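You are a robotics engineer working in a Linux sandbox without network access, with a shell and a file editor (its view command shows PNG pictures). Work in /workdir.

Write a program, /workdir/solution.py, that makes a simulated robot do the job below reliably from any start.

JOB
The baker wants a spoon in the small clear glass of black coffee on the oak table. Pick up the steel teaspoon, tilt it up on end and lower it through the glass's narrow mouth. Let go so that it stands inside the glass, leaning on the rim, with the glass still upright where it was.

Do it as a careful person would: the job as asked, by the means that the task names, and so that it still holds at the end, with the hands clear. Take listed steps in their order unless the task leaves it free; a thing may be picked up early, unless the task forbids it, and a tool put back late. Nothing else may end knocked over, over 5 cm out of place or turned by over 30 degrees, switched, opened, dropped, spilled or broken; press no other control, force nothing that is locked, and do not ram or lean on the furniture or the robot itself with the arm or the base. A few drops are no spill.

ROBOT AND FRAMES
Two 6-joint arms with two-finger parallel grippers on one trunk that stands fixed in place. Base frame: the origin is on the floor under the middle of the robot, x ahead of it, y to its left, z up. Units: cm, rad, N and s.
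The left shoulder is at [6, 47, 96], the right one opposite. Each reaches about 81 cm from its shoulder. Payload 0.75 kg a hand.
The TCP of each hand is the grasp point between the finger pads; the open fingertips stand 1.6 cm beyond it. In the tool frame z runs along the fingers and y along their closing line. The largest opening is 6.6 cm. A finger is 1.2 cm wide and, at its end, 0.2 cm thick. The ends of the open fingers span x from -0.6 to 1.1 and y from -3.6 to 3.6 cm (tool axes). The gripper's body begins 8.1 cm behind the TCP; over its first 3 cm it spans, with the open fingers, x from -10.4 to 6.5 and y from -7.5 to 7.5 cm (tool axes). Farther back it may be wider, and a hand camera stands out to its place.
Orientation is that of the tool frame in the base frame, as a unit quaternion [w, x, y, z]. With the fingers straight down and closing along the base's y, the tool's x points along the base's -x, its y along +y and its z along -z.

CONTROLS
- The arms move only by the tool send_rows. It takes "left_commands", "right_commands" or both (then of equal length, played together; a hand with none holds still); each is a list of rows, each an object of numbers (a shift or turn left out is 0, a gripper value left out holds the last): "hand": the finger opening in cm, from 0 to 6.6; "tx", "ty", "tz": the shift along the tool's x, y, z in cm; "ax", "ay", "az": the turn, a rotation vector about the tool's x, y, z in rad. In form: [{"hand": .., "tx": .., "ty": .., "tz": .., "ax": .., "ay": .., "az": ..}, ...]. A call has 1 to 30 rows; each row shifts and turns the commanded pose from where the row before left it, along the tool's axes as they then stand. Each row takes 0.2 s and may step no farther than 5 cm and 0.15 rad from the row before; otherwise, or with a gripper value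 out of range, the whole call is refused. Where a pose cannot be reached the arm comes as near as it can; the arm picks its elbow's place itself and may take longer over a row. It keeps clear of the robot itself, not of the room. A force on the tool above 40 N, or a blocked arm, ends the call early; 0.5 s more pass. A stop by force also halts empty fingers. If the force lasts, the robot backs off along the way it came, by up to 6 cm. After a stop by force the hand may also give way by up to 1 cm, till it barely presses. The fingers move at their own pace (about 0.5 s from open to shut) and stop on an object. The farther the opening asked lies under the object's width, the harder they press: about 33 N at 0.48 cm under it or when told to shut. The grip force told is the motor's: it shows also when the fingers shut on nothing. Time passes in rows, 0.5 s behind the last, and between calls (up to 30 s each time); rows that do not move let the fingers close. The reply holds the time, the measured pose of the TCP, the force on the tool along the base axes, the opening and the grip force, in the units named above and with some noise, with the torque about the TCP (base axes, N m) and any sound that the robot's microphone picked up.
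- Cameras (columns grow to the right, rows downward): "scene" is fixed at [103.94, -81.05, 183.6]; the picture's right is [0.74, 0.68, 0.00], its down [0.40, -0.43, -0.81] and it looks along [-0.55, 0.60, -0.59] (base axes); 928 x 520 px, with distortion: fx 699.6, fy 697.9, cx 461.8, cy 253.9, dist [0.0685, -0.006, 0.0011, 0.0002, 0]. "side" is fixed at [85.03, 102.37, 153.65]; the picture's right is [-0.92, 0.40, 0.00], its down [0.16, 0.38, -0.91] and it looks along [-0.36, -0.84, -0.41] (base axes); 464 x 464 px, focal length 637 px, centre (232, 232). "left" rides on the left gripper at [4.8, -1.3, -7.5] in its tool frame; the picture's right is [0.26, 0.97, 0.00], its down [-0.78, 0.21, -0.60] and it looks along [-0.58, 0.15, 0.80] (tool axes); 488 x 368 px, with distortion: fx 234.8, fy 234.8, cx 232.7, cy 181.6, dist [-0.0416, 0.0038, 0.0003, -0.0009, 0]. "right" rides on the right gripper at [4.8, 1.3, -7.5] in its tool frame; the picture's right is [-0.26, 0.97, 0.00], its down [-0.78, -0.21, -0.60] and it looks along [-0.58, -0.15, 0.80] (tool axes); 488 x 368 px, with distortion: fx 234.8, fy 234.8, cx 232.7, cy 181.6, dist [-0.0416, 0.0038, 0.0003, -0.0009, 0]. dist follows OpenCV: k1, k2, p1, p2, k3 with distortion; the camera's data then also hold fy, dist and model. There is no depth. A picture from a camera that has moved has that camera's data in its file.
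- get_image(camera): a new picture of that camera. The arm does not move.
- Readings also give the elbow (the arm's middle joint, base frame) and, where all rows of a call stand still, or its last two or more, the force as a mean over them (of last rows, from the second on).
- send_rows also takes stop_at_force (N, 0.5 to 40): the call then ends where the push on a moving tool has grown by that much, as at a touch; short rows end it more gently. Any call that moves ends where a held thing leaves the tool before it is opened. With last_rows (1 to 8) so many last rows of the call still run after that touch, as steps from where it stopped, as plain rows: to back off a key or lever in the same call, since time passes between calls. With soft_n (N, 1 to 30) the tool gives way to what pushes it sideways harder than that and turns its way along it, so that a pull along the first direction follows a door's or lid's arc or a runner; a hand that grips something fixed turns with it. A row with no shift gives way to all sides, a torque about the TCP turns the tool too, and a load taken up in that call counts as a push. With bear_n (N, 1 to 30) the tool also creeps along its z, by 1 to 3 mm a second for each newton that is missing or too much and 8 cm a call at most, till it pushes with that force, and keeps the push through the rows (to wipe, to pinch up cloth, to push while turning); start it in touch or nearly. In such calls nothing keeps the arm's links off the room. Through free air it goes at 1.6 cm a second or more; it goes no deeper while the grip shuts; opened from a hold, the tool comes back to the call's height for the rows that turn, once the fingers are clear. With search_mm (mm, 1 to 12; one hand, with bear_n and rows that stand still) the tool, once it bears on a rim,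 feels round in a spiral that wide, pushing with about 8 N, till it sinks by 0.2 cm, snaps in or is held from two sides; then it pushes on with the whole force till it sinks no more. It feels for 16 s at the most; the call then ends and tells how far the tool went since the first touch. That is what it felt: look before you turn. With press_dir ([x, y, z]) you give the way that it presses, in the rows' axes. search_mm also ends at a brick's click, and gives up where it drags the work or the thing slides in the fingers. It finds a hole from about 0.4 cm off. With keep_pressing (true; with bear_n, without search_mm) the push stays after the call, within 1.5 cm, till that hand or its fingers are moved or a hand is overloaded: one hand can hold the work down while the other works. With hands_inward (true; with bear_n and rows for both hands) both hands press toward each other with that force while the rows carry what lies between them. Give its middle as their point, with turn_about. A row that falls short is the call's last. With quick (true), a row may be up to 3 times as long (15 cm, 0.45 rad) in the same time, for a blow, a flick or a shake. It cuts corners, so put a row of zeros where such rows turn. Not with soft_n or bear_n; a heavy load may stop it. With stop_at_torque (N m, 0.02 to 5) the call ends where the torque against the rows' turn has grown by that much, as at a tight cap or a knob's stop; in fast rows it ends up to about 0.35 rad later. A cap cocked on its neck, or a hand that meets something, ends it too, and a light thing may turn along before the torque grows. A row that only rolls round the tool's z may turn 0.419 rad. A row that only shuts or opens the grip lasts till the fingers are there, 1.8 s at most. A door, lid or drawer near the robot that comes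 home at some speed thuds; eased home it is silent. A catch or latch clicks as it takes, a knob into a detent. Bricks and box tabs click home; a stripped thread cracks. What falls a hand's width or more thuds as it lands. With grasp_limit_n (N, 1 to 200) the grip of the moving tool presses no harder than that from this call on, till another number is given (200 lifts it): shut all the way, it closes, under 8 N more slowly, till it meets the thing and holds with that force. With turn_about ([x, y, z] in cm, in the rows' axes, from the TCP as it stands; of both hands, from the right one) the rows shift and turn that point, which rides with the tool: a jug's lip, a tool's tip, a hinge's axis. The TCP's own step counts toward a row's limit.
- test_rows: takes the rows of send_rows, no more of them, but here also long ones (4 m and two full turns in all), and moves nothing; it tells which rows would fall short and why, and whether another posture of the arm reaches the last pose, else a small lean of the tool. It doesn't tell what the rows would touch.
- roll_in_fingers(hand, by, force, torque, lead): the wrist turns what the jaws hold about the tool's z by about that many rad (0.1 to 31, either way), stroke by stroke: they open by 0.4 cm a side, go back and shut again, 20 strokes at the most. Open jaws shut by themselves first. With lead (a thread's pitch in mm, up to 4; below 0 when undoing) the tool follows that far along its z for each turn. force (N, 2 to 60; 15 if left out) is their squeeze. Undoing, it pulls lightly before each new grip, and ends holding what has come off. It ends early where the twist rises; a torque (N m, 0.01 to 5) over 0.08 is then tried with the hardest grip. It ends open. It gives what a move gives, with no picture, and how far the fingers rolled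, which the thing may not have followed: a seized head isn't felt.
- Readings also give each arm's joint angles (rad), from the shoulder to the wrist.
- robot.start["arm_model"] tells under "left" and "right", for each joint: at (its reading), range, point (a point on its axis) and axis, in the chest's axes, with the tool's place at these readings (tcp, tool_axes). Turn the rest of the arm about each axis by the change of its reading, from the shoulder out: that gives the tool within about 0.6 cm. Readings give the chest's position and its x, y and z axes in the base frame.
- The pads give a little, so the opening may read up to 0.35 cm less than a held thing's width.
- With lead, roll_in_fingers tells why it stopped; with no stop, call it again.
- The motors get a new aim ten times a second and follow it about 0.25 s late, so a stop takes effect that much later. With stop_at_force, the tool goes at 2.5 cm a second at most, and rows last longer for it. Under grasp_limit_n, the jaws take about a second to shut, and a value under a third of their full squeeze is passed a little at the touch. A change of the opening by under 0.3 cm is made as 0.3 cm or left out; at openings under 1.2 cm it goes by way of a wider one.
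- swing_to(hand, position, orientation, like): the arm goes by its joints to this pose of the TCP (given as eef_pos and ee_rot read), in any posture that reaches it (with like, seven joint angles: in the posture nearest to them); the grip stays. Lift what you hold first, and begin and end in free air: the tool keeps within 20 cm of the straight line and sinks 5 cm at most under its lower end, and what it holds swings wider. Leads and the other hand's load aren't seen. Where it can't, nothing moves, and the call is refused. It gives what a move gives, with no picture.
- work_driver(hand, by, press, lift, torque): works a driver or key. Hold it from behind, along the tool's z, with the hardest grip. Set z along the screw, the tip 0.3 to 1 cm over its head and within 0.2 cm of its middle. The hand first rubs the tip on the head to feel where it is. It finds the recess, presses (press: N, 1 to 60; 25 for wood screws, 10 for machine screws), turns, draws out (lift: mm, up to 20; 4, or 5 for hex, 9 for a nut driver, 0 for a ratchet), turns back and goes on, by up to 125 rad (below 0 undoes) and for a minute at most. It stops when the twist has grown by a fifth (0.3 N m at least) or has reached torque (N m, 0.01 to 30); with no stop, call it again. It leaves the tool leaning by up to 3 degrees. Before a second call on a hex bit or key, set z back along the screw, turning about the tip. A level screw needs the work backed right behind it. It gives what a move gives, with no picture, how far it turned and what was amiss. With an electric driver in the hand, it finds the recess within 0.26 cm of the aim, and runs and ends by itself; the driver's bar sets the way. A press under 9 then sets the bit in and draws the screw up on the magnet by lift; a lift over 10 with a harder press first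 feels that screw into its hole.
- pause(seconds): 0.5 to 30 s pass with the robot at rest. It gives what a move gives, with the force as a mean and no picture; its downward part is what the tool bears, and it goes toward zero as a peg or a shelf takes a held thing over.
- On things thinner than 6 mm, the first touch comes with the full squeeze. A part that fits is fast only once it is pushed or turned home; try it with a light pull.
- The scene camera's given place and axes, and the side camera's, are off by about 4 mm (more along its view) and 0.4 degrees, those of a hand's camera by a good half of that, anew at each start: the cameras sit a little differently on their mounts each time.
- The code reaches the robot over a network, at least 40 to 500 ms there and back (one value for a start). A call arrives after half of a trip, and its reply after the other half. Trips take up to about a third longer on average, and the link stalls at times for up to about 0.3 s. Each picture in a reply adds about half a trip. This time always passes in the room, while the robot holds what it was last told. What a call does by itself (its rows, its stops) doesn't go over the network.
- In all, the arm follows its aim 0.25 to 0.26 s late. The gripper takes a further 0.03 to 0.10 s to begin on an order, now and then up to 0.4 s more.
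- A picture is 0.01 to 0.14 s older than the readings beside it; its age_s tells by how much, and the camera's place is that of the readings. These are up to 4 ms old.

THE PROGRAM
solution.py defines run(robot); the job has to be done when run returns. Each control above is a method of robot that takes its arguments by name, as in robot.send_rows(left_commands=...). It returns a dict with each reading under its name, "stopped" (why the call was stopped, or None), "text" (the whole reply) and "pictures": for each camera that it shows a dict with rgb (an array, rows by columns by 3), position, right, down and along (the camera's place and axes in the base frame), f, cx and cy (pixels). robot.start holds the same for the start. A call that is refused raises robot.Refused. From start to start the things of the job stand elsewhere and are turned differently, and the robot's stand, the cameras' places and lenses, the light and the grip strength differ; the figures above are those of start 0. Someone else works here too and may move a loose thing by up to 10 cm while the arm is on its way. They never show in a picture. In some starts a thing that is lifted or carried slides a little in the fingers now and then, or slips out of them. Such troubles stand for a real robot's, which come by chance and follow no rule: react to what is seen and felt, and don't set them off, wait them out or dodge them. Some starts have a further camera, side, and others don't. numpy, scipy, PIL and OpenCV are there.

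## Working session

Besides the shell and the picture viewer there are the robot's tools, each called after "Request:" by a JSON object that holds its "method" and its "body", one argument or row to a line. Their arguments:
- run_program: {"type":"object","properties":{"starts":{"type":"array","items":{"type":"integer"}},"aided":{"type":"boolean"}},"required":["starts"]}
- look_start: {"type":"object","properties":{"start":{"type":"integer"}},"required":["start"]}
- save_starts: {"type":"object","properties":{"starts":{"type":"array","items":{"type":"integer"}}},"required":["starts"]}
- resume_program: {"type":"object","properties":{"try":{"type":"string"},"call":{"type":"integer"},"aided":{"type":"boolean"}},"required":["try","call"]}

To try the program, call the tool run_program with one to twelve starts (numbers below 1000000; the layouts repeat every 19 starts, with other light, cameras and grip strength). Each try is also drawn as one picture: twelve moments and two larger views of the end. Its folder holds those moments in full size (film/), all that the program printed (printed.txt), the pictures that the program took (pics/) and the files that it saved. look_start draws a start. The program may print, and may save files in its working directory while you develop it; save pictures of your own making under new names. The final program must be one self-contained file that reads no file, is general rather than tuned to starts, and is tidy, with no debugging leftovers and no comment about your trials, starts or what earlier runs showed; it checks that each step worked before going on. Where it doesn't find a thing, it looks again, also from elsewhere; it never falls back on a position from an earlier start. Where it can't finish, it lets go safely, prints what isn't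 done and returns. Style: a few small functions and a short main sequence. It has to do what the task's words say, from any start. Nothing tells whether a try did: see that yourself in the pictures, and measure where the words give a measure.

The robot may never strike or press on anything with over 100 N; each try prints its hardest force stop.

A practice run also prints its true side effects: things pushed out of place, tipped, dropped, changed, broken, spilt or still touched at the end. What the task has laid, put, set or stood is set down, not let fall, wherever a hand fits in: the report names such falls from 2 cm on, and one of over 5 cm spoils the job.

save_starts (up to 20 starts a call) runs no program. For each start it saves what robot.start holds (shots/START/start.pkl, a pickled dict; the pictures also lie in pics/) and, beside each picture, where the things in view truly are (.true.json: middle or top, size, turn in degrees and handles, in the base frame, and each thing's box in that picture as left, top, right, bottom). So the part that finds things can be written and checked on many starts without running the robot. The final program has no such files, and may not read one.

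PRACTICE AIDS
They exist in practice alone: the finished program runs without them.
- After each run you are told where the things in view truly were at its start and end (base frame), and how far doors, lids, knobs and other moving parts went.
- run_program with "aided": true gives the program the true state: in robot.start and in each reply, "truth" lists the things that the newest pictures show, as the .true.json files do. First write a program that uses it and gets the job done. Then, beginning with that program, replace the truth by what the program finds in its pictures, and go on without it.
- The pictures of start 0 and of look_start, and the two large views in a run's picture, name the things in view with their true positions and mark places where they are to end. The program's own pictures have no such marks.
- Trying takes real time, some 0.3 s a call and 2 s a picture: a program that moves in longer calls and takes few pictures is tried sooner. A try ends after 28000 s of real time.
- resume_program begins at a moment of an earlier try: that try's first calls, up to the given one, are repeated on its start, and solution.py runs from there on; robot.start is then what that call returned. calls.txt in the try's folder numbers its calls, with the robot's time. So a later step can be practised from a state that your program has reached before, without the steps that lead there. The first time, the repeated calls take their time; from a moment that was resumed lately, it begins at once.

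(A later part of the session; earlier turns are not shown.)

Request:
{"method": "run_program", "body": {
  "starts": [6,0,2],
  "aided": true
}}

```text
start 6: the program ran to its end; ended at 70 s after 42 calls; force stops 0; side effects: spoon was dragged, not carried; picture: runs/006_start6/film.png
truly, at the start (base frame, cm): teaspoon middle [56.3, 22.1, 90.7], turned -30.0 degrees; coffee glass middle [49.4, 1.7, 94.3], turned 97.0 degrees
truly, at the end (base frame, cm): teaspoon middle [62.6, 26.2, 90.7], turned -28.0 degrees; coffee glass middle [49.4, 1.7, 94.3], turned 97.0 degrees; flour brush middle [64.4, -10.6, 93.9], turned 50.0 degrees
truly, parts that move: probe thermometer button slides from 0 (shut) to 4 (open) mm: -0 at the start, -0 to -0 on the way, -0 at the end
, 3.9, -11.4] 
    left 22.8 [ 30.99  18.08 117.48] 6.6 [12.6, -14.3, 14.0] 
   TRUTH teaspoon [62.6, 26.2, 90.7] -28.0 5 [[60.8, 27.0, 90.7]] [89.9, 91.5]
survey [49.84  1.88 90.  ] 0.51 [43.57 -1.   90.  ] -19.2 0.21
straddle {'along': -2.8, 'lean': 0.20943951023931956, 'skew': 0.0}
travel left [ 0.97  0.66  0.    0.75 -0.09  1.47  0.61] arc 0
    left 27.8 [ 39.63   0.27 102.17] 6.6 [-14.3, 22.2, -8.9] 
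    left 28.7 [ 40.81  -0.16 101.57] 6.6 [-16.9, 23.9, -11.6] 
register 274 0.15 [-0.32 -0.19  0.22] [-1.44  0.43 -0.12]
sight [ 2.1  -0.82  0.  ] 3.0 0.01
the spoon is not where it was
    left 30.3 [ 40.49  -0.54 101.82] 2.02 [-16.9, 24.7, -10.8] 
    left 31.7 [ 40.25  -0.02 107.38] 2.02 [-1.9, 2.0, -9.7] 
    left 32.5 [ 39.9    0.51 110.06] 2.02 [14.5, -23.6, 10.5] 
    left 34.5 [ 39.86   0.56 110.06] 6.6 [5.2, -6.4, 5.7] 
travel left [0.87 0.15 0.   0.99 0.   2.01 0.87] arc 0
    left 38.4 [ 31.35  17.9  118.75] 6.6 [13.4, -15.6, 13.9] 
    left 39.2 [ 30.68  18.   117.34] 6.6 [13.5, -14.4, 14.5] 
survey [49.83  1.87 90.  ] 0.51 [28.53 57.92 90.  ] -14.36 0.25
straddle {'along': -2.8, 'lean': 0.20943951023931956, 'skew': 0.0}
travel left [-0.66 -0.74  0.    2.39  0.14  1.07 -1.  ] arc 0
    left 44.1 [ 26.05  58.78 102.91] 6.6 [7.9, 6.1, 5.9] 
    left 44.9 [ 25.27  58.27 101.68] 6.6 [5.9, 6.8, 5.9] 
sight [-1.06  2.2   0.  ] -10.85 0.03
the spoon is not where it was
    left 46.4 [ 25.21  58.23 101.61] 1.98 [5.4, 2.1, 1.6] 
    left 47.8 [ 22.75  56.1  108.44] 1.98 [1.4, 2.3, -6.3] 
    left 49.8 [ 22.7   56.15 108.49] 6.58 [-1.2, 1.6, 0.4] 
travel left [0.87 0.15 0.   0.99 0.   2.01 0.87] arc 0
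    left 53.8 [ 29.95  17.25 115.76] 6.58 [-10.5, 13.6, -14.7] 
    left 54.8 [ 30.67  17.61 117.36] 6.58 [-11.9, 13.2, -16.5] 
survey [49.82  1.87 90.  ] 0.52 [27.97 58.21 90.  ] -11.97 0.27
straddle {'along': -2.8, 'lean': 0.20943951023931956, 'skew': 0.0}
travel left [-0.68 -0.76  0.    2.41  0.14  1.07 -0.98] arc 0
    left 59.9 [ 25.63  58.78 102.9 ] 6.58 [6.5, 4.6, 7.3] 
    left 60.7 [ 24.71  58.38 101.61] 6.58 [7.1, 4.5, 6.6] 
sight [-2.1   0.35  0.  ] 12.48 0.08
the spoon is not where it was
    left 61.9 [ 24.66  58.4  101.56] 1.98 [6.0, 3.6, 5.8] 
    left 63.3 [ 22.18  56.02 108.4 ] 1.98 [0.6, 2.1, 1.0] 
    left 64.5 [ 22.17  56.07 108.53] 6.53 [3.5, -0.9, -2.4] 
travel left [0.87 0.15 0.   0.99 0.   2.01 0.87] arc 0
    left 68.7 [ 30.14  17.43 115.41] 6.53 [-9.9, 13.2, -13.9] 
    left 69.7 [ 30.65  17.58 117.21] 6.53 [-10.0, 11.1, -13.7]

start 0: the program ran to its end; ended at 108 s after 79 calls; force stops 0; side effects: none; picture: runs/006_start0/film.png
truly, at the start (base frame, cm): teaspoon middle [63.4, 13.6, 90.7], turned 57.0 degrees; coffee glass middle [48.9, -2.6, 94.3], turned 52.0 degrees
truly, at the end (base frame, cm): teaspoon middle [48.0, -3.8, 96.5], turned 60.0 degrees; coffee glass middle [48.9, -2.7, 94.3], turned 52.0 degrees; flour brush middle [64.4, -10.6, 93.9], turned 50.0 degrees
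truly, parts that move: probe thermometer button slides from 0 (shut) to 4 (open) mm: -0 at the start, -0 to -0 on the way, -0 at the end
-2.67 110.49] 0.59 [-10.2, 6.7, -0.7] 
    left 78.2 [ 49.12  -2.56 110.4 ] 0.59 [0.2, -1.2, 4.1] 
   TRUTH teaspoon [49.1, -4.0, 107.9] 76.0 81 [[49.1, -4.4, 109.8]] [100.8, 115.0]
register 42 0.17 [0.32 0.1  1.27] [ 1.11  0.86 -0.63]
   TRUTH teaspoon [49.1, -4.0, 107.8] 76.0 81 [[49.1, -4.4, 109.7]] [100.7, 115.0]
register 531 0.35 [-0.04  0.05  0.04] [-0.08 -0.02 -0.06]
   TRUTH teaspoon [49.1, -4.0, 107.8] 77.0 81 [[49.1, -4.4, 109.7]] [100.7, 114.9]
load [0.41 0.16 0.1 ] tip [ 48.68  -2.05 101.51] [-0.11 -0.73 -0.9 ] [-28.05   2.16  -0.67] glass [-0.1   0.03  0.  ] 0.54
entry [ 49.02  -2.06 101.09]
    left 81.2 [ 49.66  -2.06 108.84] 0.59 [11.4, -6.8, 4.8] 
    left 82.3 [ 49.1   -2.21 108.26] 0.59 [23.4, -16.9, 1.2] 
    left 83.4 [ 48.8   -2.07 110.03] 0.59 [23.0, -16.3, 3.2] 
    left 84.9 [ 48.94  -2.09 108.64] 0.59 [8.6, -7.2, 4.0] 
    left 86.2 [ 49.14  -2.12 107.36] 0.59 [-5.8, 3.6, 1.6] 
    left 87.1 [ 49.19  -2.04 106.9 ] 0.59 [1.0, -1.0, 5.4] 
   TRUTH teaspoon [49.2, -3.7, 103.0] 68.0 82 [[49.1, -4.1, 104.9]] [95.9, 110.2]
register 465 0.31 [-0.03  0.01  0.01] [-0.02 -0.01 -0.05]
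    left 89.3 [ 49.25  -1.91 103.46] 0.59 [0.7, -1.1, 4.6] 
    left 90.2 [ 49.25  -1.91 103.26] 0.59 [3.9, -2.1, 3.6] 
    left 91.1 [ 48.99  -2.06 102.77] 0.59 [9.5, -5.6, 3.0] 
    left 92.0 [ 49.    -2.14 102.72] 0.59 [5.3, -3.5, 5.9] 
    left 92.9 [ 49.    -2.14 102.63] 0.59 [0.2, -0.4, 4.0] 
    left 93.7 [ 49.05  -2.06 101.82] 0.59 [-10.7, 6.8, 1.2] 
    left 94.7 [ 49.24  -2.04 101.37] 0.59 [0.2, -1.2, 5.6] 
    left 95.5 [ 49.2   -2.02 101.12] 0.59 [5.1, -3.7, 5.8] 
   TRUTH teaspoon [49.3, -3.6, 97.2] 70.0 81 [[49.1, -4.0, 99.1]] [90.1, 104.3]
   TRUTH coffee glass [48.9, -2.6, 94.3] 53.0 0  [90.0, 98.5]
register 461 0.45 [ 0.05 -0.01  0.01] [0.01 0.05 0.06]
    left 97.4 [ 49.19  -2.04 101.08] 2.98 [-1.0, -0.4, 3.8] 
   TRUTH teaspoon [48.5, -4.0, 96.4] 70.0 61 [[48.1, -4.9, 98.1]] [90.0, 102.9]
register 424 0.42 [-0.02  0.02 -0.  ] [-0.01 -0.02 -0.04]
    left 99.6 [ 48.36   4.95 105.16] 2.98 [16.3, -11.1, -1.1] 
travel left [0.86 0.12 0.   1.03 0.   2.   0.86] arc 0
    left 105.0 [ 29.11  21.04 117.12] 2.98 [1.9, -1.7, -7.0] 
    left 105.9 [ 29.3   20.79 120.28] 2.98 [-8.6, 11.2, -13.1] 
    left 106.8 [ 30.07  20.09 119.19] 2.98 [-10.5, 10.7, -13.1] 
   TRUTH teaspoon [48.0, -3.8, 96.5] 60.0 63 [[47.5, -4.7, 98.2]] [89.8, 103.1]
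   TRUTH coffee glass [48.9, -2.7, 94.3] 52.0 0  [90.0, 98.5]
register 594 0.28 [ 0.04 -0.05 -0.05] [0.06 0.   0.07]

start 2: the program ran to its end; ended at 103 s after 79 calls; force stops 0; side effects: none; picture: runs/006_start2/film.png
truly, at the start (base frame, cm): teaspoon middle [63.3, 13.9, 90.7], turned 129.0 degrees; coffee glass middle [61.2, 2.2, 94.3], turned -87.0 degrees
truly, at the end (base frame, cm): teaspoon middle [62.4, 1.4, 96.4], turned 139.0 degrees; coffee glass middle [61.2, 2.3, 94.3], turned -86.0 degrees; flour brush middle [67.9, -7.1, 93.9], turned 50.0 degrees; probe thermometer middle [79.4, -11.2, 91.0], turned 45.0 degrees; probe thermometer button middle [84.9, -5.7, 92.5], slid to -0.0 (shut 0.0, open 0.4); white dough scraper middle [83.9, 9.3, 90.8], turned 55.0 degrees
truly, parts that move: probe thermometer button slides from 0 (shut) to 4 (open) mm: -0 at the start, -0 to -0 on the way, -0 at the end
8.3] 113.0 82 [[57.0, 5.4, 110.2]] [101.2, 115.4]
register 19 0.11 [ 0.26 -0.2   0.23] [-0.22 -2.04 -0.61]
register 286 0.15 [ 0.03 -0.03 -0.01] [ 0.01 -0.    0.07]
   TRUTH teaspoon [56.8, 5.7, 108.3] 113.0 82 [[57.0, 5.4, 110.3]] [101.3, 115.4]
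load [0.59 0.13] tip [ 55.85   7.6  101.13] [0.5  1.33 0.07] [-18.01  -3.33  -7.  ] glass [-0.04  0.05  0.  ] 0.54
    left 77.1 [ 61.84   1.31 113.01] 0.65 [-21.7, 13.6, -6.1] 
    left 78.1 [ 62.74   0.76 110.47] 0.65 [-24.4, 14.6, -5.2] 
    left 78.9 [ 62.55   0.66 109.39] 0.65 [15.6, -8.8, 3.6] 
    left 79.7 [ 62.45   0.59 109.1 ] 0.65 [13.6, -7.2, -2.2] 
   TRUTH teaspoon [62.9, 0.8, 106.5] 146.0 78 [[63.3, 0.5, 108.4]] [99.5, 113.5]
register 272 0.14 [-0.04  0.01 -0.01] [ 0.01 -0.03 -0.04]
   TRUTH teaspoon [62.9, 0.8, 106.6] 146.0 78 [[63.3, 0.5, 108.5]] [99.6, 113.6]
load [0.5  0.15 0.15] tip [61.93  1.67 99.35] [ 0.62 -0.69 -0.28] [-17.54   4.31   1.85] glass [-0.03  0.05  0.  ] 0.54
entry [ 61.82   1.34 100.78]
    left 81.7 [ 61.77   1.01 109.43] 0.65 [25.3, -15.2, 1.9] 
    left 82.5 [ 61.67   1.13 109.9 ] 0.65 [22.0, -14.0, -0.1] 
    left 83.9 [ 61.88   1.62 106.89] 0.65 [19.5, -11.7, -0.8] 
    left 84.8 [ 61.96   1.7  106.76] 0.65 [17.0, -9.2, 0.5] 
    left 85.6 [ 61.75   1.48 106.54] 0.65 [0.7, 0.4, -2.1] 
   TRUTH teaspoon [62.4, 1.7, 104.1] 147.0 79 [[62.8, 1.5, 106.0]] [97.1, 111.1]
register 205 0.17 [-0.   -0.04  0.  ] [0.03 0.02 0.01]
    left 87.7 [ 61.7    1.34 105.54] 0.65 [1.7, -0.2, 4.3] 
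    left 88.9 [ 61.85   1.31 103.1 ] 0.65 [1.9, -1.1, 5.3] 
    left 90.0 [ 61.97   1.41 101.91] 0.65 [-0.1, -2.3, 3.9] 
    left 91.0 [ 61.98   1.48 100.76] 0.65 [2.1, -0.8, 5.4] 
   TRUTH teaspoon [62.8, 1.6, 98.5] 150.0 80 [[63.1, 1.4, 100.4]] [91.5, 105.6]
register 81 0.2 [0.17 0.05 0.08] [-0.04  0.41 -0.09]
    left 92.3 [ 62.06   1.56 100.56] 3.05 [-1.8, 2.4, 4.4] 
   TRUTH teaspoon [62.3, 1.3, 96.4] 137.0 61 [[63.0, 0.6, 98.1]] [90.0, 102.9]
register 80 0.29 [ 0.01 -0.01  0.09] [-0.07  0.05 -0.01]
    left 94.1 [ 57.71   7.36 103.41] 3.05 [15.2, -10.9, -2.9] 
travel left [1.04 0.24 0.   0.87 0.   2.05 1.04] arc 0
    left 100.7 [ 25.22  13.44 116.26] 3.05 [0.9, -1.2, -7.1] 
    left 101.6 [ 25.57  14.04 118.54] 3.05 [-9.8, 14.5, -16.8] 
    left 102.4 [ 26.09  13.52 117.48] 3.05 [-2.9, 3.8, -0.4] 
   TRUTH teaspoon [62.4, 1.4, 96.4] 139.0 61 [[63.1, 0.8, 98.1]] [90.0, 102.9]
   TRUTH coffee glass [61.2, 2.3, 94.3] -86.0 0  [90.0, 98.5]
register 294 0.12 [-0.18  0.02 -0.14] [ 0.03 -0.47  0.07]
```

```bash
cd /workdir/runs; head -32 006_start6/printed.txt | cut -c1-170; echo; head -64 006_start0/printed.txt | cut -c1-170
```

```text
   TRUTH teaspoon [56.3, 22.1, 90.7] -30.0 0 [[54.6, 23.0, 90.7]] [90.0, 91.4]
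   TRUTH coffee glass [49.4, 1.7, 94.3] 97.0 0  [90.0, 98.5]
survey [49.81  1.88 90.  ] 0.5 [56.83 22.3  90.  ] -30.2 0.47
travel right [ 0.89  0.1   0.    1.3  -0.21  1.15  0.13] arc 0
    right 5.1 [ 39.81 -11.22 113.93] 6.6 [-9.0, -12.0, -8.5] 
register 696 0.18 [ 0.74 -0.44  0.4 ] [-0.88 -0.41  2.08]
straddle {'along': -2.8, 'lean': 0.20943951023931956, 'skew': 0.0}
travel left [ 0.44  0.39  0.    1.21  0.02  1.2  -0.09] arc 0
    left 9.8 [ 54.35  23.78 102.43] 6.6 [1.8, -1.0, 5.4] 
register 256 0.18 [ 0.54 -0.36 -0.1 ] [-0.45 -2.14  1.5 ]
sight [-0.18  0.05  0.  ] -0.43 0.49
    left 11.4 [ 55.24  23.65 102.42] 4.0 [-5.5, 3.5, 2.2] 
    left 12.8 [54.24 23.54 95.08] 4.0 [3.7, -1.3, 5.8] 
   TRUTH teaspoon [62.2, 26.0, 90.7] -28.0 12 [[60.4, 26.9, 90.7]] [89.7, 91.7]
register 108 0.37 [-0.07 -0.02 -0.29] [ 0.15 -0.19  0.05]
sight [-1.16  1.97  0.  ] 0.13 0.01
the spoon is not where it was
    left 14.2 [54.03 23.59 94.47] 2.0 [5.2, -2.1, 5.9] 
    left 15.6 [ 53.83  23.73 100.01] 2.0 [-2.7, 0.9, -8.7] 
    left 16.4 [ 53.76  23.82 102.5 ] 2.0 [1.2, 0.7, -7.7] 
    left 18.1 [ 53.76  23.85 102.66] 6.6 [-1.1, 0.9, -1.0] 
travel left [0.87 0.15 0.   0.99 0.   2.01 0.87] arc 0
    left 22.0 [ 31.15  18.54 118.05] 6.6 [-2.3, 3.9, -11.4] 
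    left 22.8 [ 30.99  18.08 117.48] 6.6 [12.6, -14.3, 14.0] 
   TRUTH teaspoon [62.6, 26.2, 90.7] -28.0 5 [[60.8, 27.0, 90.7]] [89.9, 91.5]
survey [49.84  1.88 90.  ] 0.51 [43.57 -1.   90.  ] -19.2 0.21
straddle {'along': -2.8, 'lean': 0.20943951023931956, 'skew': 0.0}
travel left [ 0.97  0.66  0.    0.75 -0.09  1.47  0.61] arc 0
    left 27.8 [ 39.63   0.27 102.17] 6.6 [-14.3, 22.2, -8.9] 
    left 28.7 [ 40.81  -0.16 101.57] 6.6 [-16.9, 23.9, -11.6] 
register 274 0.15 [-0.32 -0.19  0.22] [-1.44  0.43 -0.12]
sight [ 2.1  -0.82  0.  ] 3.0 0.01

   TRUTH teaspoon [63.4, 13.6, 90.7] 57.0 0 [[62.3, 11.9, 90.7]] [90.0, 91.4]
   TRUTH coffee glass [48.9, -2.6, 94.3] 52.0 0  [90.0, 98.5]
survey [48.83 -2.11 90.  ] 0.53 [63.32 14.12 90.  ] 57.66 0.43
travel right [ 0.87 -0.03  0.    1.46 -0.21  1.13  0.14] arc 0
    right 5.2 [ 38.4  -14.91 113.79] 6.6 [-8.0, -11.1, -7.3] 
register 578 0.32 [ 0.39  0.06 -0.14] [-0.11  2.18  0.74]
slide to [55.32 18.12 90.  ] 27.66
straddle {'along': 1.0, 'lean': np.float64(0.0), 'tilt': np.float64(-0.5235987755982988), 'side': -1}
travel left [ 0.5   0.67  0.    0.83  0.04  1.01 -1.64] arc 0
    left 13.7 [ 60.59  14.58 102.97] 6.6 [-5.6, 2.7, 1.8] 
    left 14.8 [ 62.44  15.08 101.78] 6.6 [-20.7, 11.3, -4.3] 
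register 218 0.2 [-1.    0.68 -0.02] [-4.51  0.55  5.18]
sight [-0.06  0.07  0.  ] 0.1 0.42
    left 16.5 [ 62.19  15.53 102.39] 4.0 [-4.6, 2.8, 1.6] 
    left 18.0 [62.95 15.71 94.65] 4.0 [-24.8, 13.8, -4.7] 
    left 18.9 [62.85 15.08 94.59] 4.0 [-26.3, 16.2, -4.6] 
register 153 0.19 [ 0.02 -0.1  -0.09] [ 0.52 -0.37  0.35]
sight [0.06 0.14 0.  ] -0.38 0.47
goal [62.91 15.19 91.65]
    left 20.6 [62.94 15.03 94.44] 2.01 [-19.0, 11.1, -1.8] 
    left 21.5 [62.92 15.14 92.67] 2.01 [8.1, -4.1, 4.5] 
    left 22.6 [62.9  15.2  92.08] 2.01 [12.6, -7.3, 11.4] 
    left 24.3 [62.9  15.2  92.08] 2.01 [5.5, -3.8, 9.1] 
down [-0.01  0.01  0.43] [-0.6  -0.25  0.19]
    left 25.5 [62.92 15.22 91.8 ] 0.62 [7.1, -3.8, 5.3] 
    left 28.5 [56.69 19.21 92.06] 0.53 [-3.7, 2.9, 10.7] 
   TRUTH teaspoon [56.5, 18.3, 90.8] 23.0 14 [[54.8, 17.5, 90.8]] [89.6, 91.9]
    left 29.9 [56.59 19.05 92.05] 1.83 [24.2, -15.1, 18.1] 
    left 31.6 [56.48 18.46 97.94] 1.95 [2.9, -0.8, -7.1] 
    left 32.9 [ 56.28  18.84 102.03] 1.95 [2.5, -1.2, -6.2] 
    left 34.0 [ 56.41  18.79 102.5 ] 6.57 [28.0, -16.9, 7.4] 
travel left [0.86 0.12 0.   1.03 0.   2.   0.86] arc 0
    left 40.7 [ 31.16  20.3  117.58] 6.57 [12.8, -13.1, 10.8] 
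    left 41.8 [ 29.48  20.99 118.26] 6.57 [12.8, -13.1, 11.7] 
    left 42.7 [ 28.91  20.31 118.46] 6.57 [-8.8, 10.7, -14.1] 
    left 43.5 [ 29.5   19.49 117.66] 6.57 [-9.4, 12.2, -13.7] 
   TRUTH teaspoon [56.5, 18.3, 90.7] 23.0 13 [[54.7, 17.5, 90.7]] [89.7, 91.8]
survey [48.82 -2.12 90.  ] 0.53 [56.45 18.61 90.  ] 20.35 0.31
straddle {'along': -2.8, 'lean': 0.20943951023931956, 'skew': 0.0}
travel left [ 0.63  0.62  0.    0.84 -0.22  1.46  0.89] arc 0
    left 48.8 [ 53.29  16.46 101.44] 6.57 [-17.5, 12.0, -4.6] 
    left 49.8 [ 54.23  17.55 101.06] 6.57 [13.0, -10.0, 7.3] 
register 633 0.16 [-0.07 -0.32 -0.28] [ 1.17 -1.58  0.45]
sight [0.11 0.42 0.  ] 3.69 0.54
    left 51.7 [ 54.29  17.47 100.57] 3.97 [15.0, -11.3, 5.2] 
    left 53.2 [54.16 18.12 96.47] 3.97 [-8.0, 5.1, 1.3] 
    left 54.1 [53.93 18.12 94.55] 3.97 [-21.7, 15.0, -4.4] 
register 212 0.17 [-0.08 -0.06 -0.23] [ 0.79 -0.4   0.2 ]
sight [0.17 0.02 0.  ] 1.24 0.46
goal [54.35 17.92 91.79]
    left 55.8 [53.91 18.14 94.34] 1.95 [-12.3, 8.5, -0.4] 
    left 56.7 [54.31 17.97 93.38] 1.95 [2.8, -3.4, 5.8] 
    left 57.6 [54.28 17.89 92.68] 1.95 [-19.5, 11.9, -1.9] 
    left 58.6 [54.36 17.99 92.84] 1.95 [-8.2, 5.8, 0.9] 
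    left 59.7 [54.52 17.9  91.91] 1.98 [9.7, -8.0, 9.5] 
    left 61.4 [54.53 17.88 91.9 ] 2.01 [14.1, -11.5, 13.7] 
down [ 0.18 -0.04  0.11] [ 0.19 -0.26  0.01]
    left 62.6 [54.61 17.95 91.93] 0.62 [-8.0, 4.5, 4.2] 
   TRUTH teaspoon [56.7, 18.1, 90.8] 23.0 13 [[54.9, 17.4, 90.8]] [89.6, 91.9]
register 37 0.28 [ 0.14 -0.15  0.02] [0.41 0.46 0.17]
    left 64.4 [54.72 17.76 93.84] 0.62 [2.3, -0.8, -8.8] 
    left 65.6 [54.9  17.6  97.12] 0.59 [14.1, -9.6, -2.2] 
travel left [0.64 0.3  0.   1.41 1.08 0.79 1.84] arc 0
    left 71.0 [ 43.05   4.09 110.84] 0.59 [16.7, -10.8, 1.1] 
```

View /workdir/runs/006_start0/film.png

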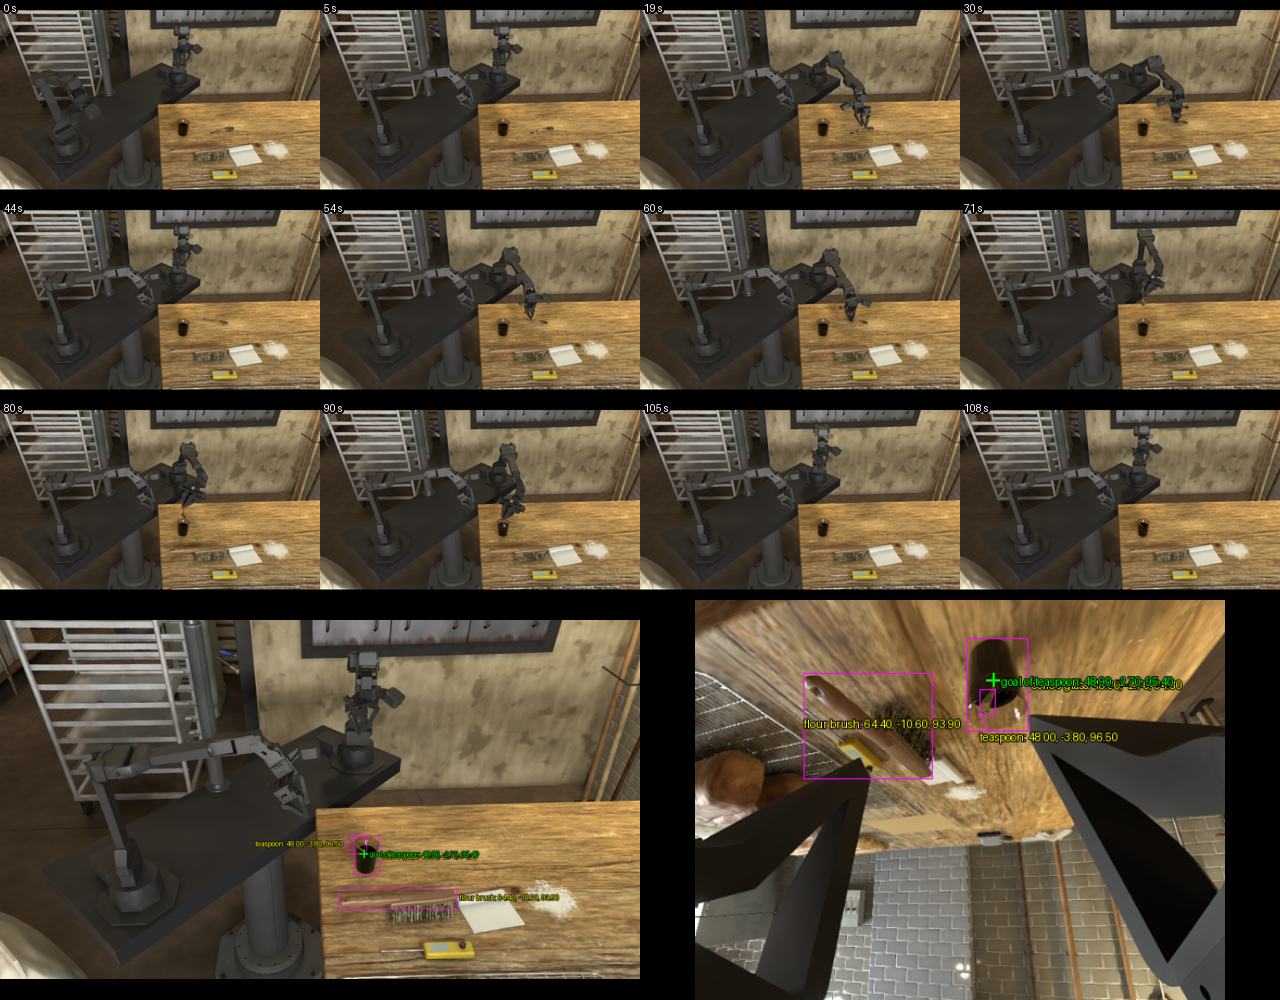

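```bash
cd /workdir; ls; ls dev runs; wc dev/main.py dev/shim.py; cat dev/mk.sh; cat dev/shim.py
```

```text
dev
pics
runs
shots
solution.py
start0
dev:
__pycache__
arm.py
cam.py
kin.py
main.py
mk.sh
mont.py
reg1.py
shape.py
shim.py
t1.py
t2.py
t3.py
t4.py
vis.py

runs:
002_start6
003_start6
004_start6
005_start0
005_start2
005_start6
006_start0
006_start2
006_start6
  667  3926 31206 dev/main.py
   34   147  1538 dev/shim.py
  701  4073 32744 total
cat /workdir/dev/main.py /workdir/dev/shim.py > /workdir/solution.py


# ---- development shim
import pickle as _pickle
np.set_printoptions(precision=2, suppress=True, linewidth=200)
_STATES = []; _TRUTH = {}
def note(*a):
    print(*[round(float(x), 2) if isinstance(x, (float, np.floating)) else x for x in a])
def note_state(job, views, was, spoon):
    _STATES.append(dict(views=[dict(n=v.number, pose=tuple(v.pose), hands=v.hands) for v in views], was=tuple(was), spoon=tuple(spoon),
                        tool=tuple(job.arm.pose), gap=job.arm.gap, glass=job.glass, truth=dict(_TRUTH)))
    _pickle.dump(_STATES, open('states.pkl', 'wb'))
class _Spy:
    def __init__(s, robot): s.r = robot; s.start = robot.start; s.Refused = robot.Refused; s.last = {}
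    def __getattr__(s, name):
        def call(**k):
            r = getattr(s.r, name)(**k)
            if name == 'get_image':
                for t in r.get('truth') or []:
                    _TRUTH[t['name']] = t
                    key = (t.get('centre'), t.get('yaw'), t.get('tilt'))
                    if t['name'] in ('teaspoon', 'coffee glass') and s.last.get(t['name']) != key:
                        print('   TRUTH', t['name'], *key, t.get('handles', ''), t['foot_top_z']); s.last[t['name']] = key
            return r
        return call
_run, _init, _PICS = run, View.__init__, []
def _view_init(self, picture):
    _init(self, picture); self.number = len(_PICS); _PICS.append(picture)
View.__init__ = _view_init
def run(robot):
    try:
        _run(_Spy(robot))
    finally:
        _pickle.dump(_PICS, open('pics.pkl', 'wb'))
```

```bash
cd /workdir; sed -n 1,360p dev/main.py
```

```text
"""Stand the teaspoon, bowl down, in the glass of coffee.

Lengths are in cm. All places are in the frame of the scene camera's view of the table; the hand
cameras are tied to it by the wood's grain, which also tells where the hands truly are.
"""
import copy
import itertools
from collections import namedtuple

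import cv2
import numpy as np
from scipy.optimize import least_squares
from scipy.spatial import cKDTree
from scipy.spatial.transform import Rotation

TABLE = 90.0
GLASS_HEIGHT, GLASS_RADIUS, GLASS_FLOOR = 8.5, 3.3, 0.7
GRIP_AT, NECK_AT = -2.8, 1.0            # along the spoon, from its middle toward the bowl
FINGERTIP = np.array([0.5, 0.0, 1.6])   # in the tool frame
OPEN, STRADDLE, LOOSE = 6.6, 2.0, 0.65  # finger openings
X, Y, UP = np.eye(3)
DEG = np.pi / 180

Pose = namedtuple("Pose", "p R")


class Setback(Exception):
    """A step did not work out."""


# ---------------------------------------------------------------- shapes

def unit(v):
    return v / np.linalg.norm(v)


def rot(vector):
    return Rotation.from_rotvec(vector).as_matrix()


def turn(R0, R1):
    """Rotation vector from R0 to R1, in R0's axes."""
    return Rotation.from_matrix(R0.T @ R1).as_rotvec()


def triad(a, b):
    """Axes with x along a and y toward b."""
    z = unit(np.cross(a, b))
    return np.column_stack([unit(a), np.cross(z, unit(a)), z])


def heading(v):
    return np.arctan2(v[1], v[0])


def place(pose, points):
    return pose.p + points @ pose.R.T


def compose(a, b):
    return Pose(place(a, b.p), a.R @ b.R)


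def relative(a, b):
    return Pose((b.p - a.p) @ a.R, a.R.T @ b.R)


def shifted(pose, by):
    return Pose(pose.p + by, pose.R)


def block(xs, ys, zs):
    return np.array(list(itertools.product(xs, ys, zs)), float)


def circle(radius, z):
    a = np.arange(24) * 15 * DEG
    return np.column_stack([radius * np.cos(a), radius * np.sin(a), np.full(24, z)])


def spoon_shape():
    """Convex pieces of the spoon as it lies on z = 0, with its bowl toward +x."""
    sections = [  # x, height of the edges, half width, depth under the edges
        (-7.0, .25, .15, .15), (-6.7, .22, .36, .16), (-5.7, .18, .40, .18), (-4.5, .33, .39, .18),
        (-3.3, .56, .36, .18), (-1.3, .95, .29, .18), (0.7, 1.27, .22, .18), (1.9, 1.40, .19, .20),
        (2.6, 1.30, .30, .25), (3.1, 1.20, .90, .60), (3.9, 1.10, 1.32, .95), (4.8, 1.00, 1.43, 1.0),
        (5.7, .93, 1.22, .80), (6.5, .87, .75, .45), (7.0, .83, .15, .10)]
    a = np.linspace(0, np.pi, 5)
    ribs = [np.column_stack([np.full(5, x), w * np.cos(a), h - d * np.sin(a)]) for x, h, w, d in sections]
    return [np.vstack([r0, (r0 + r1) / 2, r1]) for r0, r1 in zip(ribs, ribs[1:])]


def hand_shape(gap):
    """Convex pieces of a gripper in its tool frame: two fingers, their rail, the cameras, the wrist."""
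    g = gap / 2
    tip, root = block((-.1, 1.1), (g, g + .2), (1.6,)), block((-1.5, 2.0), (g + .45, g + 3), (-4.5,))
    finger = np.vstack([tip + (root - tip) * t for t in np.linspace(0, 1, 5)])
    return [finger, finger * (1, -1, 1),
            block(np.linspace(-3.5, 3.5, 3), np.linspace(-7.5, 7.5, 6), (-8.1, -11.5)),
            block(np.linspace(-10.4, 6.5, 7), (-2.5, 0, 2.5), (-8.1, -11, -14)),
            block((-4, 0, 4), (-4, 0, 4), (-14, -18, -22))]


SPOON = spoon_shape()
SPOON_POINTS = np.vstack(SPOON)[::4]
SPOON_TIP, SPOON_GRIP = np.array([7.0, 0, 0.8]), np.array([GRIP_AT, 0, 0.55])
COFFEE = [np.vstack([circle(2.3, 0.5), circle(2.8, 5.5)])]


def off_glass(points, glass):
    """Least distance of the points from the glass."""
    d = points - glass
    return np.hypot(np.maximum(np.hypot(d[:, 0], d[:, 1]) - GLASS_RADIUS, 0),
                    np.maximum(d[:, 2] - GLASS_HEIGHT, 0)).min()


# ---------------------------------------------------------------- seeing

class View:
    """A picture and its camera."""

    def __init__(self, picture):
        self.rgb = picture["rgb"].astype(np.float32)
        axes = np.column_stack([picture["right"], picture["down"], picture["along"]])
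        self.pose = Pose(np.array(picture["position"], float), Rotation.from_matrix(axes).as_matrix())
        self.f = np.array([picture["f"], picture.get("fy", picture["f"])])
        self.centre = np.array([picture["cx"], picture["cy"]])
        self.dist = np.array(picture.get("dist", np.zeros(5)), float)
        self.hands = []
        self.grade()

    def grade(self):
        """Rate each pixel: is it wood, how unlike the wood round it is it, how much darker?"""
        red, _, blue = cv2.split(cv2.GaussianBlur(self.rgb, (0, 0), 1))
        self.wood = ((red - blue > 0.3 * red) & (red > 70)).astype(np.float32)
        weight = self.wood[..., None]
        blur = lambda image: cv2.GaussianBlur(image, (0, 0), 14)
        usual = (self.rgb * weight).sum((0, 1)) / (weight.sum() + 1) + (1, 0, 0)
        around = (blur(self.rgb * weight) + 0.02 * usual) / (blur(self.wood)[..., None] + 0.02)
        pale = 1 - (self.rgb[..., 0] - self.rgb[..., 2]) / np.maximum(around[..., 0] - around[..., 2], 5)
        shade = np.log((around[..., 1] + 8) / (self.rgb[..., 1] + 8))
        self.odd = np.clip(np.clip(pale, 0, 1) + 0.6 * np.abs(shade) - 0.12, 0, 1).astype(np.float32)
        self.dark = np.clip(shade / 1.2, 0, 1).astype(np.float32)

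    def moved(self, change):
        other = copy.copy(self)
        other.pose = Pose(self.pose.p + change[:3], rot(change[3:]) @ self.pose.R)
        return other

    def pixels(self, points):
        q = (points - self.pose.p) @ self.pose.R
        x, y = (np.clip(q[..., i] / np.maximum(q[..., 2], 1e-3), -2, 2) for i in (0, 1))
        k1, k2, p1, p2, k3 = self.dist
        r = x * x + y * y
        g = 1 + r * (k1 + r * (k2 + r * k3))
        return self.centre + self.f * np.stack([x * g + 2 * p1 * x * y + p2 * (r + 2 * x * x),
                                                y * g + 2 * p2 * x * y + p1 * (r + 2 * y * y)], -1)

    def rays(self, pixels):
        flat = cv2.undistortPoints(((pixels - self.centre) / self.f).reshape(-1, 1, 2), np.eye(3), self.dist)
        return np.column_stack([flat[:, 0], np.ones(len(flat))]) @ self.pose.R.T

    def on_table(self, pixels):
        rays = self.rays(pixels)
        return self.pose.p + rays * (TABLE - self.pose.p[2]) / rays[:, 2:]

    def sample(self, image, points, beyond=0.0):
        return cv2.remap(image, self.pixels(points).astype(np.float32), None, cv2.INTER_LINEAR, borderValue=beyond)

    def silhouette(self, pieces, corner=0, zoom=1, size=None):
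        mask = np.zeros(self.wood.shape if size is None else size[::-1], np.uint8)
        for piece in pieces:
            hull = cv2.convexHull(np.round((self.pixels(piece) - corner) * zoom * 8).astype(np.int32))
            cv2.fillConvexPoly(mask, hull, 1, cv2.LINE_8, 3)
        return mask

    def shows(self, points):
        """Which points lie in the picture and not behind a hand?"""
        return self.sample(1 - self.silhouette(self.hands).astype(np.float32), points[None])[0] > 0.9


def table_grid(middle, half, step, height=0.0):
    x, y = np.meshgrid(*(m + np.arange(-half, half, step) for m in middle[:2]))
    return np.dstack([x, y, np.full_like(x, TABLE + height)])


def grain(view, grid):
    """The wood's grain seen from above, and where it is seen well."""
    sight = view.pose.p - grid
    seen = view.sample(cv2.erode(view.wood, np.ones((5, 5))), grid) > 0.99
    seen = (seen & (sight[..., 2] > 0.3 * np.linalg.norm(sight, axis=-1))).astype(np.float32)
    light = (np.log(view.sample(view.rgb[..., 1].copy(), grid) + 5) * seen)
    fine, coarse = (cv2.GaussianBlur(light, (0, 0), s) / (cv2.GaussianBlur(seen, (0, 0), s) + 1e-4) for s in (1, 6))
    return (fine - coarse) * seen, seen


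def match_grain(view, chart, grid, reach, half):
    """Pairs of a pixel of the view and the place on the table that has the same grain in the chart."""
    (mine, seen), (known, charted) = grain(view, grid), grain(chart, grid)
    step, pixels, places = grid[0, 1, 0] - grid[0, 0, 0], [], []
    for i, j in itertools.product(range(reach + half, len(grid) - reach - half, 6), repeat=2):
        patch, area = (np.s_[i - n:i + n + 1, j - n:j + n + 1] for n in (half, half + reach))
        if min(seen[patch].mean(), charted[patch].mean()) < 0.8:
            continue
        alike = cv2.matchTemplate(known[area], mine[patch], cv2.TM_CCOEFF_NORMED)
        _, best, _, (a, b) = cv2.minMaxLoc(alike)
        if best > 0.5 and 0 < min(a, b) and max(a, b) < 2 * reach:
            fine = [(v[0] - v[2]) / (2 * (v[0] + v[2] - 2 * v[1]) - 1e-9)
                    for v in (alike[b, a - 1:a + 2], alike[b - 1:b + 2, a])]
            pixels.append(view.pixels(grid[i, j]))
            places.append(grid[i, j] + step * np.array([a - reach + fine[0], b - reach + fine[1], 0]))
    return np.array(pixels), np.array(places)


def register(view, chart):
    """The shift and turn of a camera that bring its view of the table onto the chart, or None."""
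    middle = view.pose.p + view.pose.R[:, 2] * min(1.2 * (view.pose.p[2] - TABLE), 70)
    grid, change = table_grid(middle, 32, 0.2), np.zeros(6)
    for reach, half in ((25, 14), (7, 12), (3, 10), (3, 10)):
        pixels, places = match_grain(view.moved(change), chart, grid, reach, half)
        if len(pixels) < 12:
            return None
        misfit = lambda c: np.r_[(view.moved(c).on_table(pixels) - places)[:, :2].ravel() / 0.1, c[:3] / 2, c[3:] / 0.2]
        for loss in ("soft_l1", "cauchy"):
            change = least_squares(misfit, change, loss=loss).x
    error = np.median(np.abs(misfit(change)))
    note("register", len(pixels), round(error, 2), change[:3], change[3:] / DEG)
    plausible = np.linalg.norm(change[:3]) < 4 and np.linalg.norm(change[3:]) < 12 * DEG
    return change if plausible and len(pixels) >= 30 and error < 0.6 else None


def probes(view, shape, pose, band, count=150):
    """Points in a thing's frame that are seen just inside and just outside its outline."""
    pieces = [place(pose, piece) for piece in shape]
    points = np.vstack(pieces)
    pixels, depth = view.pixels(points), (points - view.pose.p) @ view.pose.R[:, 2]
    zoom = 25 * max(np.median(depth), 5) / view.f[0]
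    pad = (25 * band + 5) / zoom
    corner = pixels.min(0) - pad
    mask = view.silhouette(pieces, corner, zoom, np.minimum((pixels.max(0) + pad - corner) * zoom, 1000).astype(int))
    sides = []
    for side in (mask, 1 - mask):
        near = np.argwhere((side > 0) & (cv2.distanceTransform(side, cv2.DIST_L2, 3) < 25 * band))[:, ::-1]
        if not len(near):
            return None
        near = corner + near[np.random.default_rng(0).integers(len(near), size=count)] / zoom
        found = view.pose.p + view.rays(near) * depth[cKDTree(pixels).query(near)[1], None]
        sides.append((found[view.shows(found)] - pose.p) @ pose.R)
    return sides if min(map(len, sides)) > 0.3 * count else None


def contrast(view, rating, sides, places, turns):
    """For each of many poses: how much higher the rating is inside the outline than outside."""
    inside, outside = (view.sample(getattr(view, rating), places[:, None] + s @ turns.transpose(0, 2, 1)).mean(1)
                       for s in sides)
    return inside - outside


def fit(views, rating, shape, pose, spread, bands, pivot=np.zeros(3), prior=0.0):
    """The pose near the given one whose outline suits the views best, and its contrast in each.

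    spread: how far it may shift along its own axes and turn about them, round the pivot."""
    random, best, spread = np.random.default_rng(0), np.zeros(6), np.array(spread, float)
    width, start = spread, pose

    def poses(changes):
        turns = start.R @ rot(changes[:, 3:])
        return place(start, pivot + changes[:, :3]) - turns @ pivot, turns

    for band in bands:
        seen = [(view, sides) for view in views if (sides := probes(view, shape, pose, band))]
        if not seen:
            return pose, []
        for _ in range(5):
            changes = best + width * random.normal(size=(300, 6)) * (np.arange(300) > 0)[:, None]
            scores = np.array([contrast(view, rating, sides, *poses(changes)) for view, sides in seen])
            order = np.argsort(prior * ((changes / (spread + 1e-9)) ** 2).sum(1) - scores.sum(0))
            best, width = changes[order[0]], 0.4 * width + 0.6 * changes[order[:15]].std(0)
        pose, width = Pose(*(a[0] for a in poses(best[None]))), np.maximum(width, 0.25 * spread)
    return pose, list(scores[:, order[0]])


def spots(view, rating, height, inner, outer, count):
    """Places on the table where a round patch stands out from what is round it."""
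    grid = table_grid((55, 0), 55, 0.4, height)
    radius = 0.4 * np.hypot(*np.mgrid[-20:21, -20:21])
    disc, ring = radius < inner, (radius > outer) & (radius < outer + 1)
    standing_out = cv2.filter2D(view.sample(getattr(view, rating), grid, 1.0), -1, disc / disc.sum() - ring / ring.sum())
    peaks = (standing_out == cv2.dilate(standing_out, np.ones((7, 7)))) & (standing_out > 0.1)
    return grid[peaks][np.argsort(-standing_out[peaks])[:count]] - height * UP


def fit_glass(views, near):
    pose, scores = fit(views, "dark", COFFEE, Pose(near, np.eye(3)), (.8, .8, 0, 0, 0, 0), (1.0, 0.4))
    return pose.p, max(scores, default=0)


def fit_lying_spoon(view, near):
    pose, scores = fit([view], "odd", SPOON, near, (.5, .4, 0, 0, 0, .05), (0.7, 0.4))
    return pose, max(scores, default=0)


def glasses_in(view):
    return [fit_glass([view], spot) for spot in spots(view, "dark", 4, 2.3, 5.5, 6)]


def spoons_in(view):
    """Try a spoon in every direction from each spot that may be its bowl."""
    found, jitter = [], np.random.default_rng(0).uniform(-1, 1, (150, 3)) * (0.5, 0.5, 0.27)
    for bowl in spots(view, "odd", 0.8, 1.2, 2.6, 10):
        tried = []
        for R in rot(np.arange(0, 2 * np.pi, 0.5)[:, None] * UP):
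            if sides := probes(view, SPOON, Pose(bowl - 4.8 * R[:, 0], R), 0.8, 80):
                turns = rot(jitter[:, 2:] * UP) @ R
                places = bowl + jitter * (1, 1, 0) - 4.8 * turns[:, :, 0]
                scores = contrast(view, "odd", sides, places, turns)
                tried.append((Pose(places[scores.argmax()], turns[scores.argmax()]), scores.max()))
        if tried:
            found.append(fit_lying_spoon(view, max(tried, key=lambda t: t[1])[0]))
    return found


# ---------------------------------------------------------------- moving

class Arm:
    """One arm: its kinematics, its readings, and how far the hand truly lies from them."""

    def __init__(self, robot, side):
        self.robot, self.side, self.reply = robot, side, robot.start
        model = robot.start["arm_model"][side]
        shoulder, elbow, wrist = np.array(model["point"])[[1, 3, 5]]
        self.shoulder = shoulder + robot.start["chest position"]
        self.upper, self.fore, self.hand = np.linalg.norm(np.diff([shoulder, elbow, wrist, model["tcp"]], axis=0), axis=1)
        self.crook = np.arctan2((elbow - shoulder) @ np.cross(model["axis"][1], UP), (elbow - shoulder)[2]) - model["at"][1]
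        self.sense, self.limits = np.sign(model["axis"][0][2]), np.array(model["range"])
        self.offset, self.twist = np.zeros(3), np.eye(3)
        self.home, self.load = self.q, None

    @property
    def q(self):
        return np.array(self.reply[self.side + "_joint angles"])

    @property
    def gap(self):
        return self.reply[self.side + "_finger_gap"]

    @property
    def pose(self):
        R = Rotation.from_quat(self.reply[self.side + "_ee_rot"], scalar_first=True).as_matrix()
        return Pose(self.reply[self.side + "_eef_pos"] + self.offset, self.twist @ R)

    def forward(self, q):
        waist = rot(self.sense * q[0] * UP)
        upper, fore = waist @ rot((q[1] + self.crook) * Y), waist @ rot((q[1] + q[3]) * Y)
        R = fore @ Rotation.from_euler("ZYZ", [self.sense * q[4], q[5], self.sense * q[6]]).as_matrix()
        p = self.shoulder + self.upper * upper[:, 2] + self.fore * fore[:, 2] + self.hand * R[:, 2]
        return Pose(p + self.offset, self.twist @ R)

    def inverse(self, pose, spare=1.5):
        """Joint angles for a pose that is well within reach, else None."""
```

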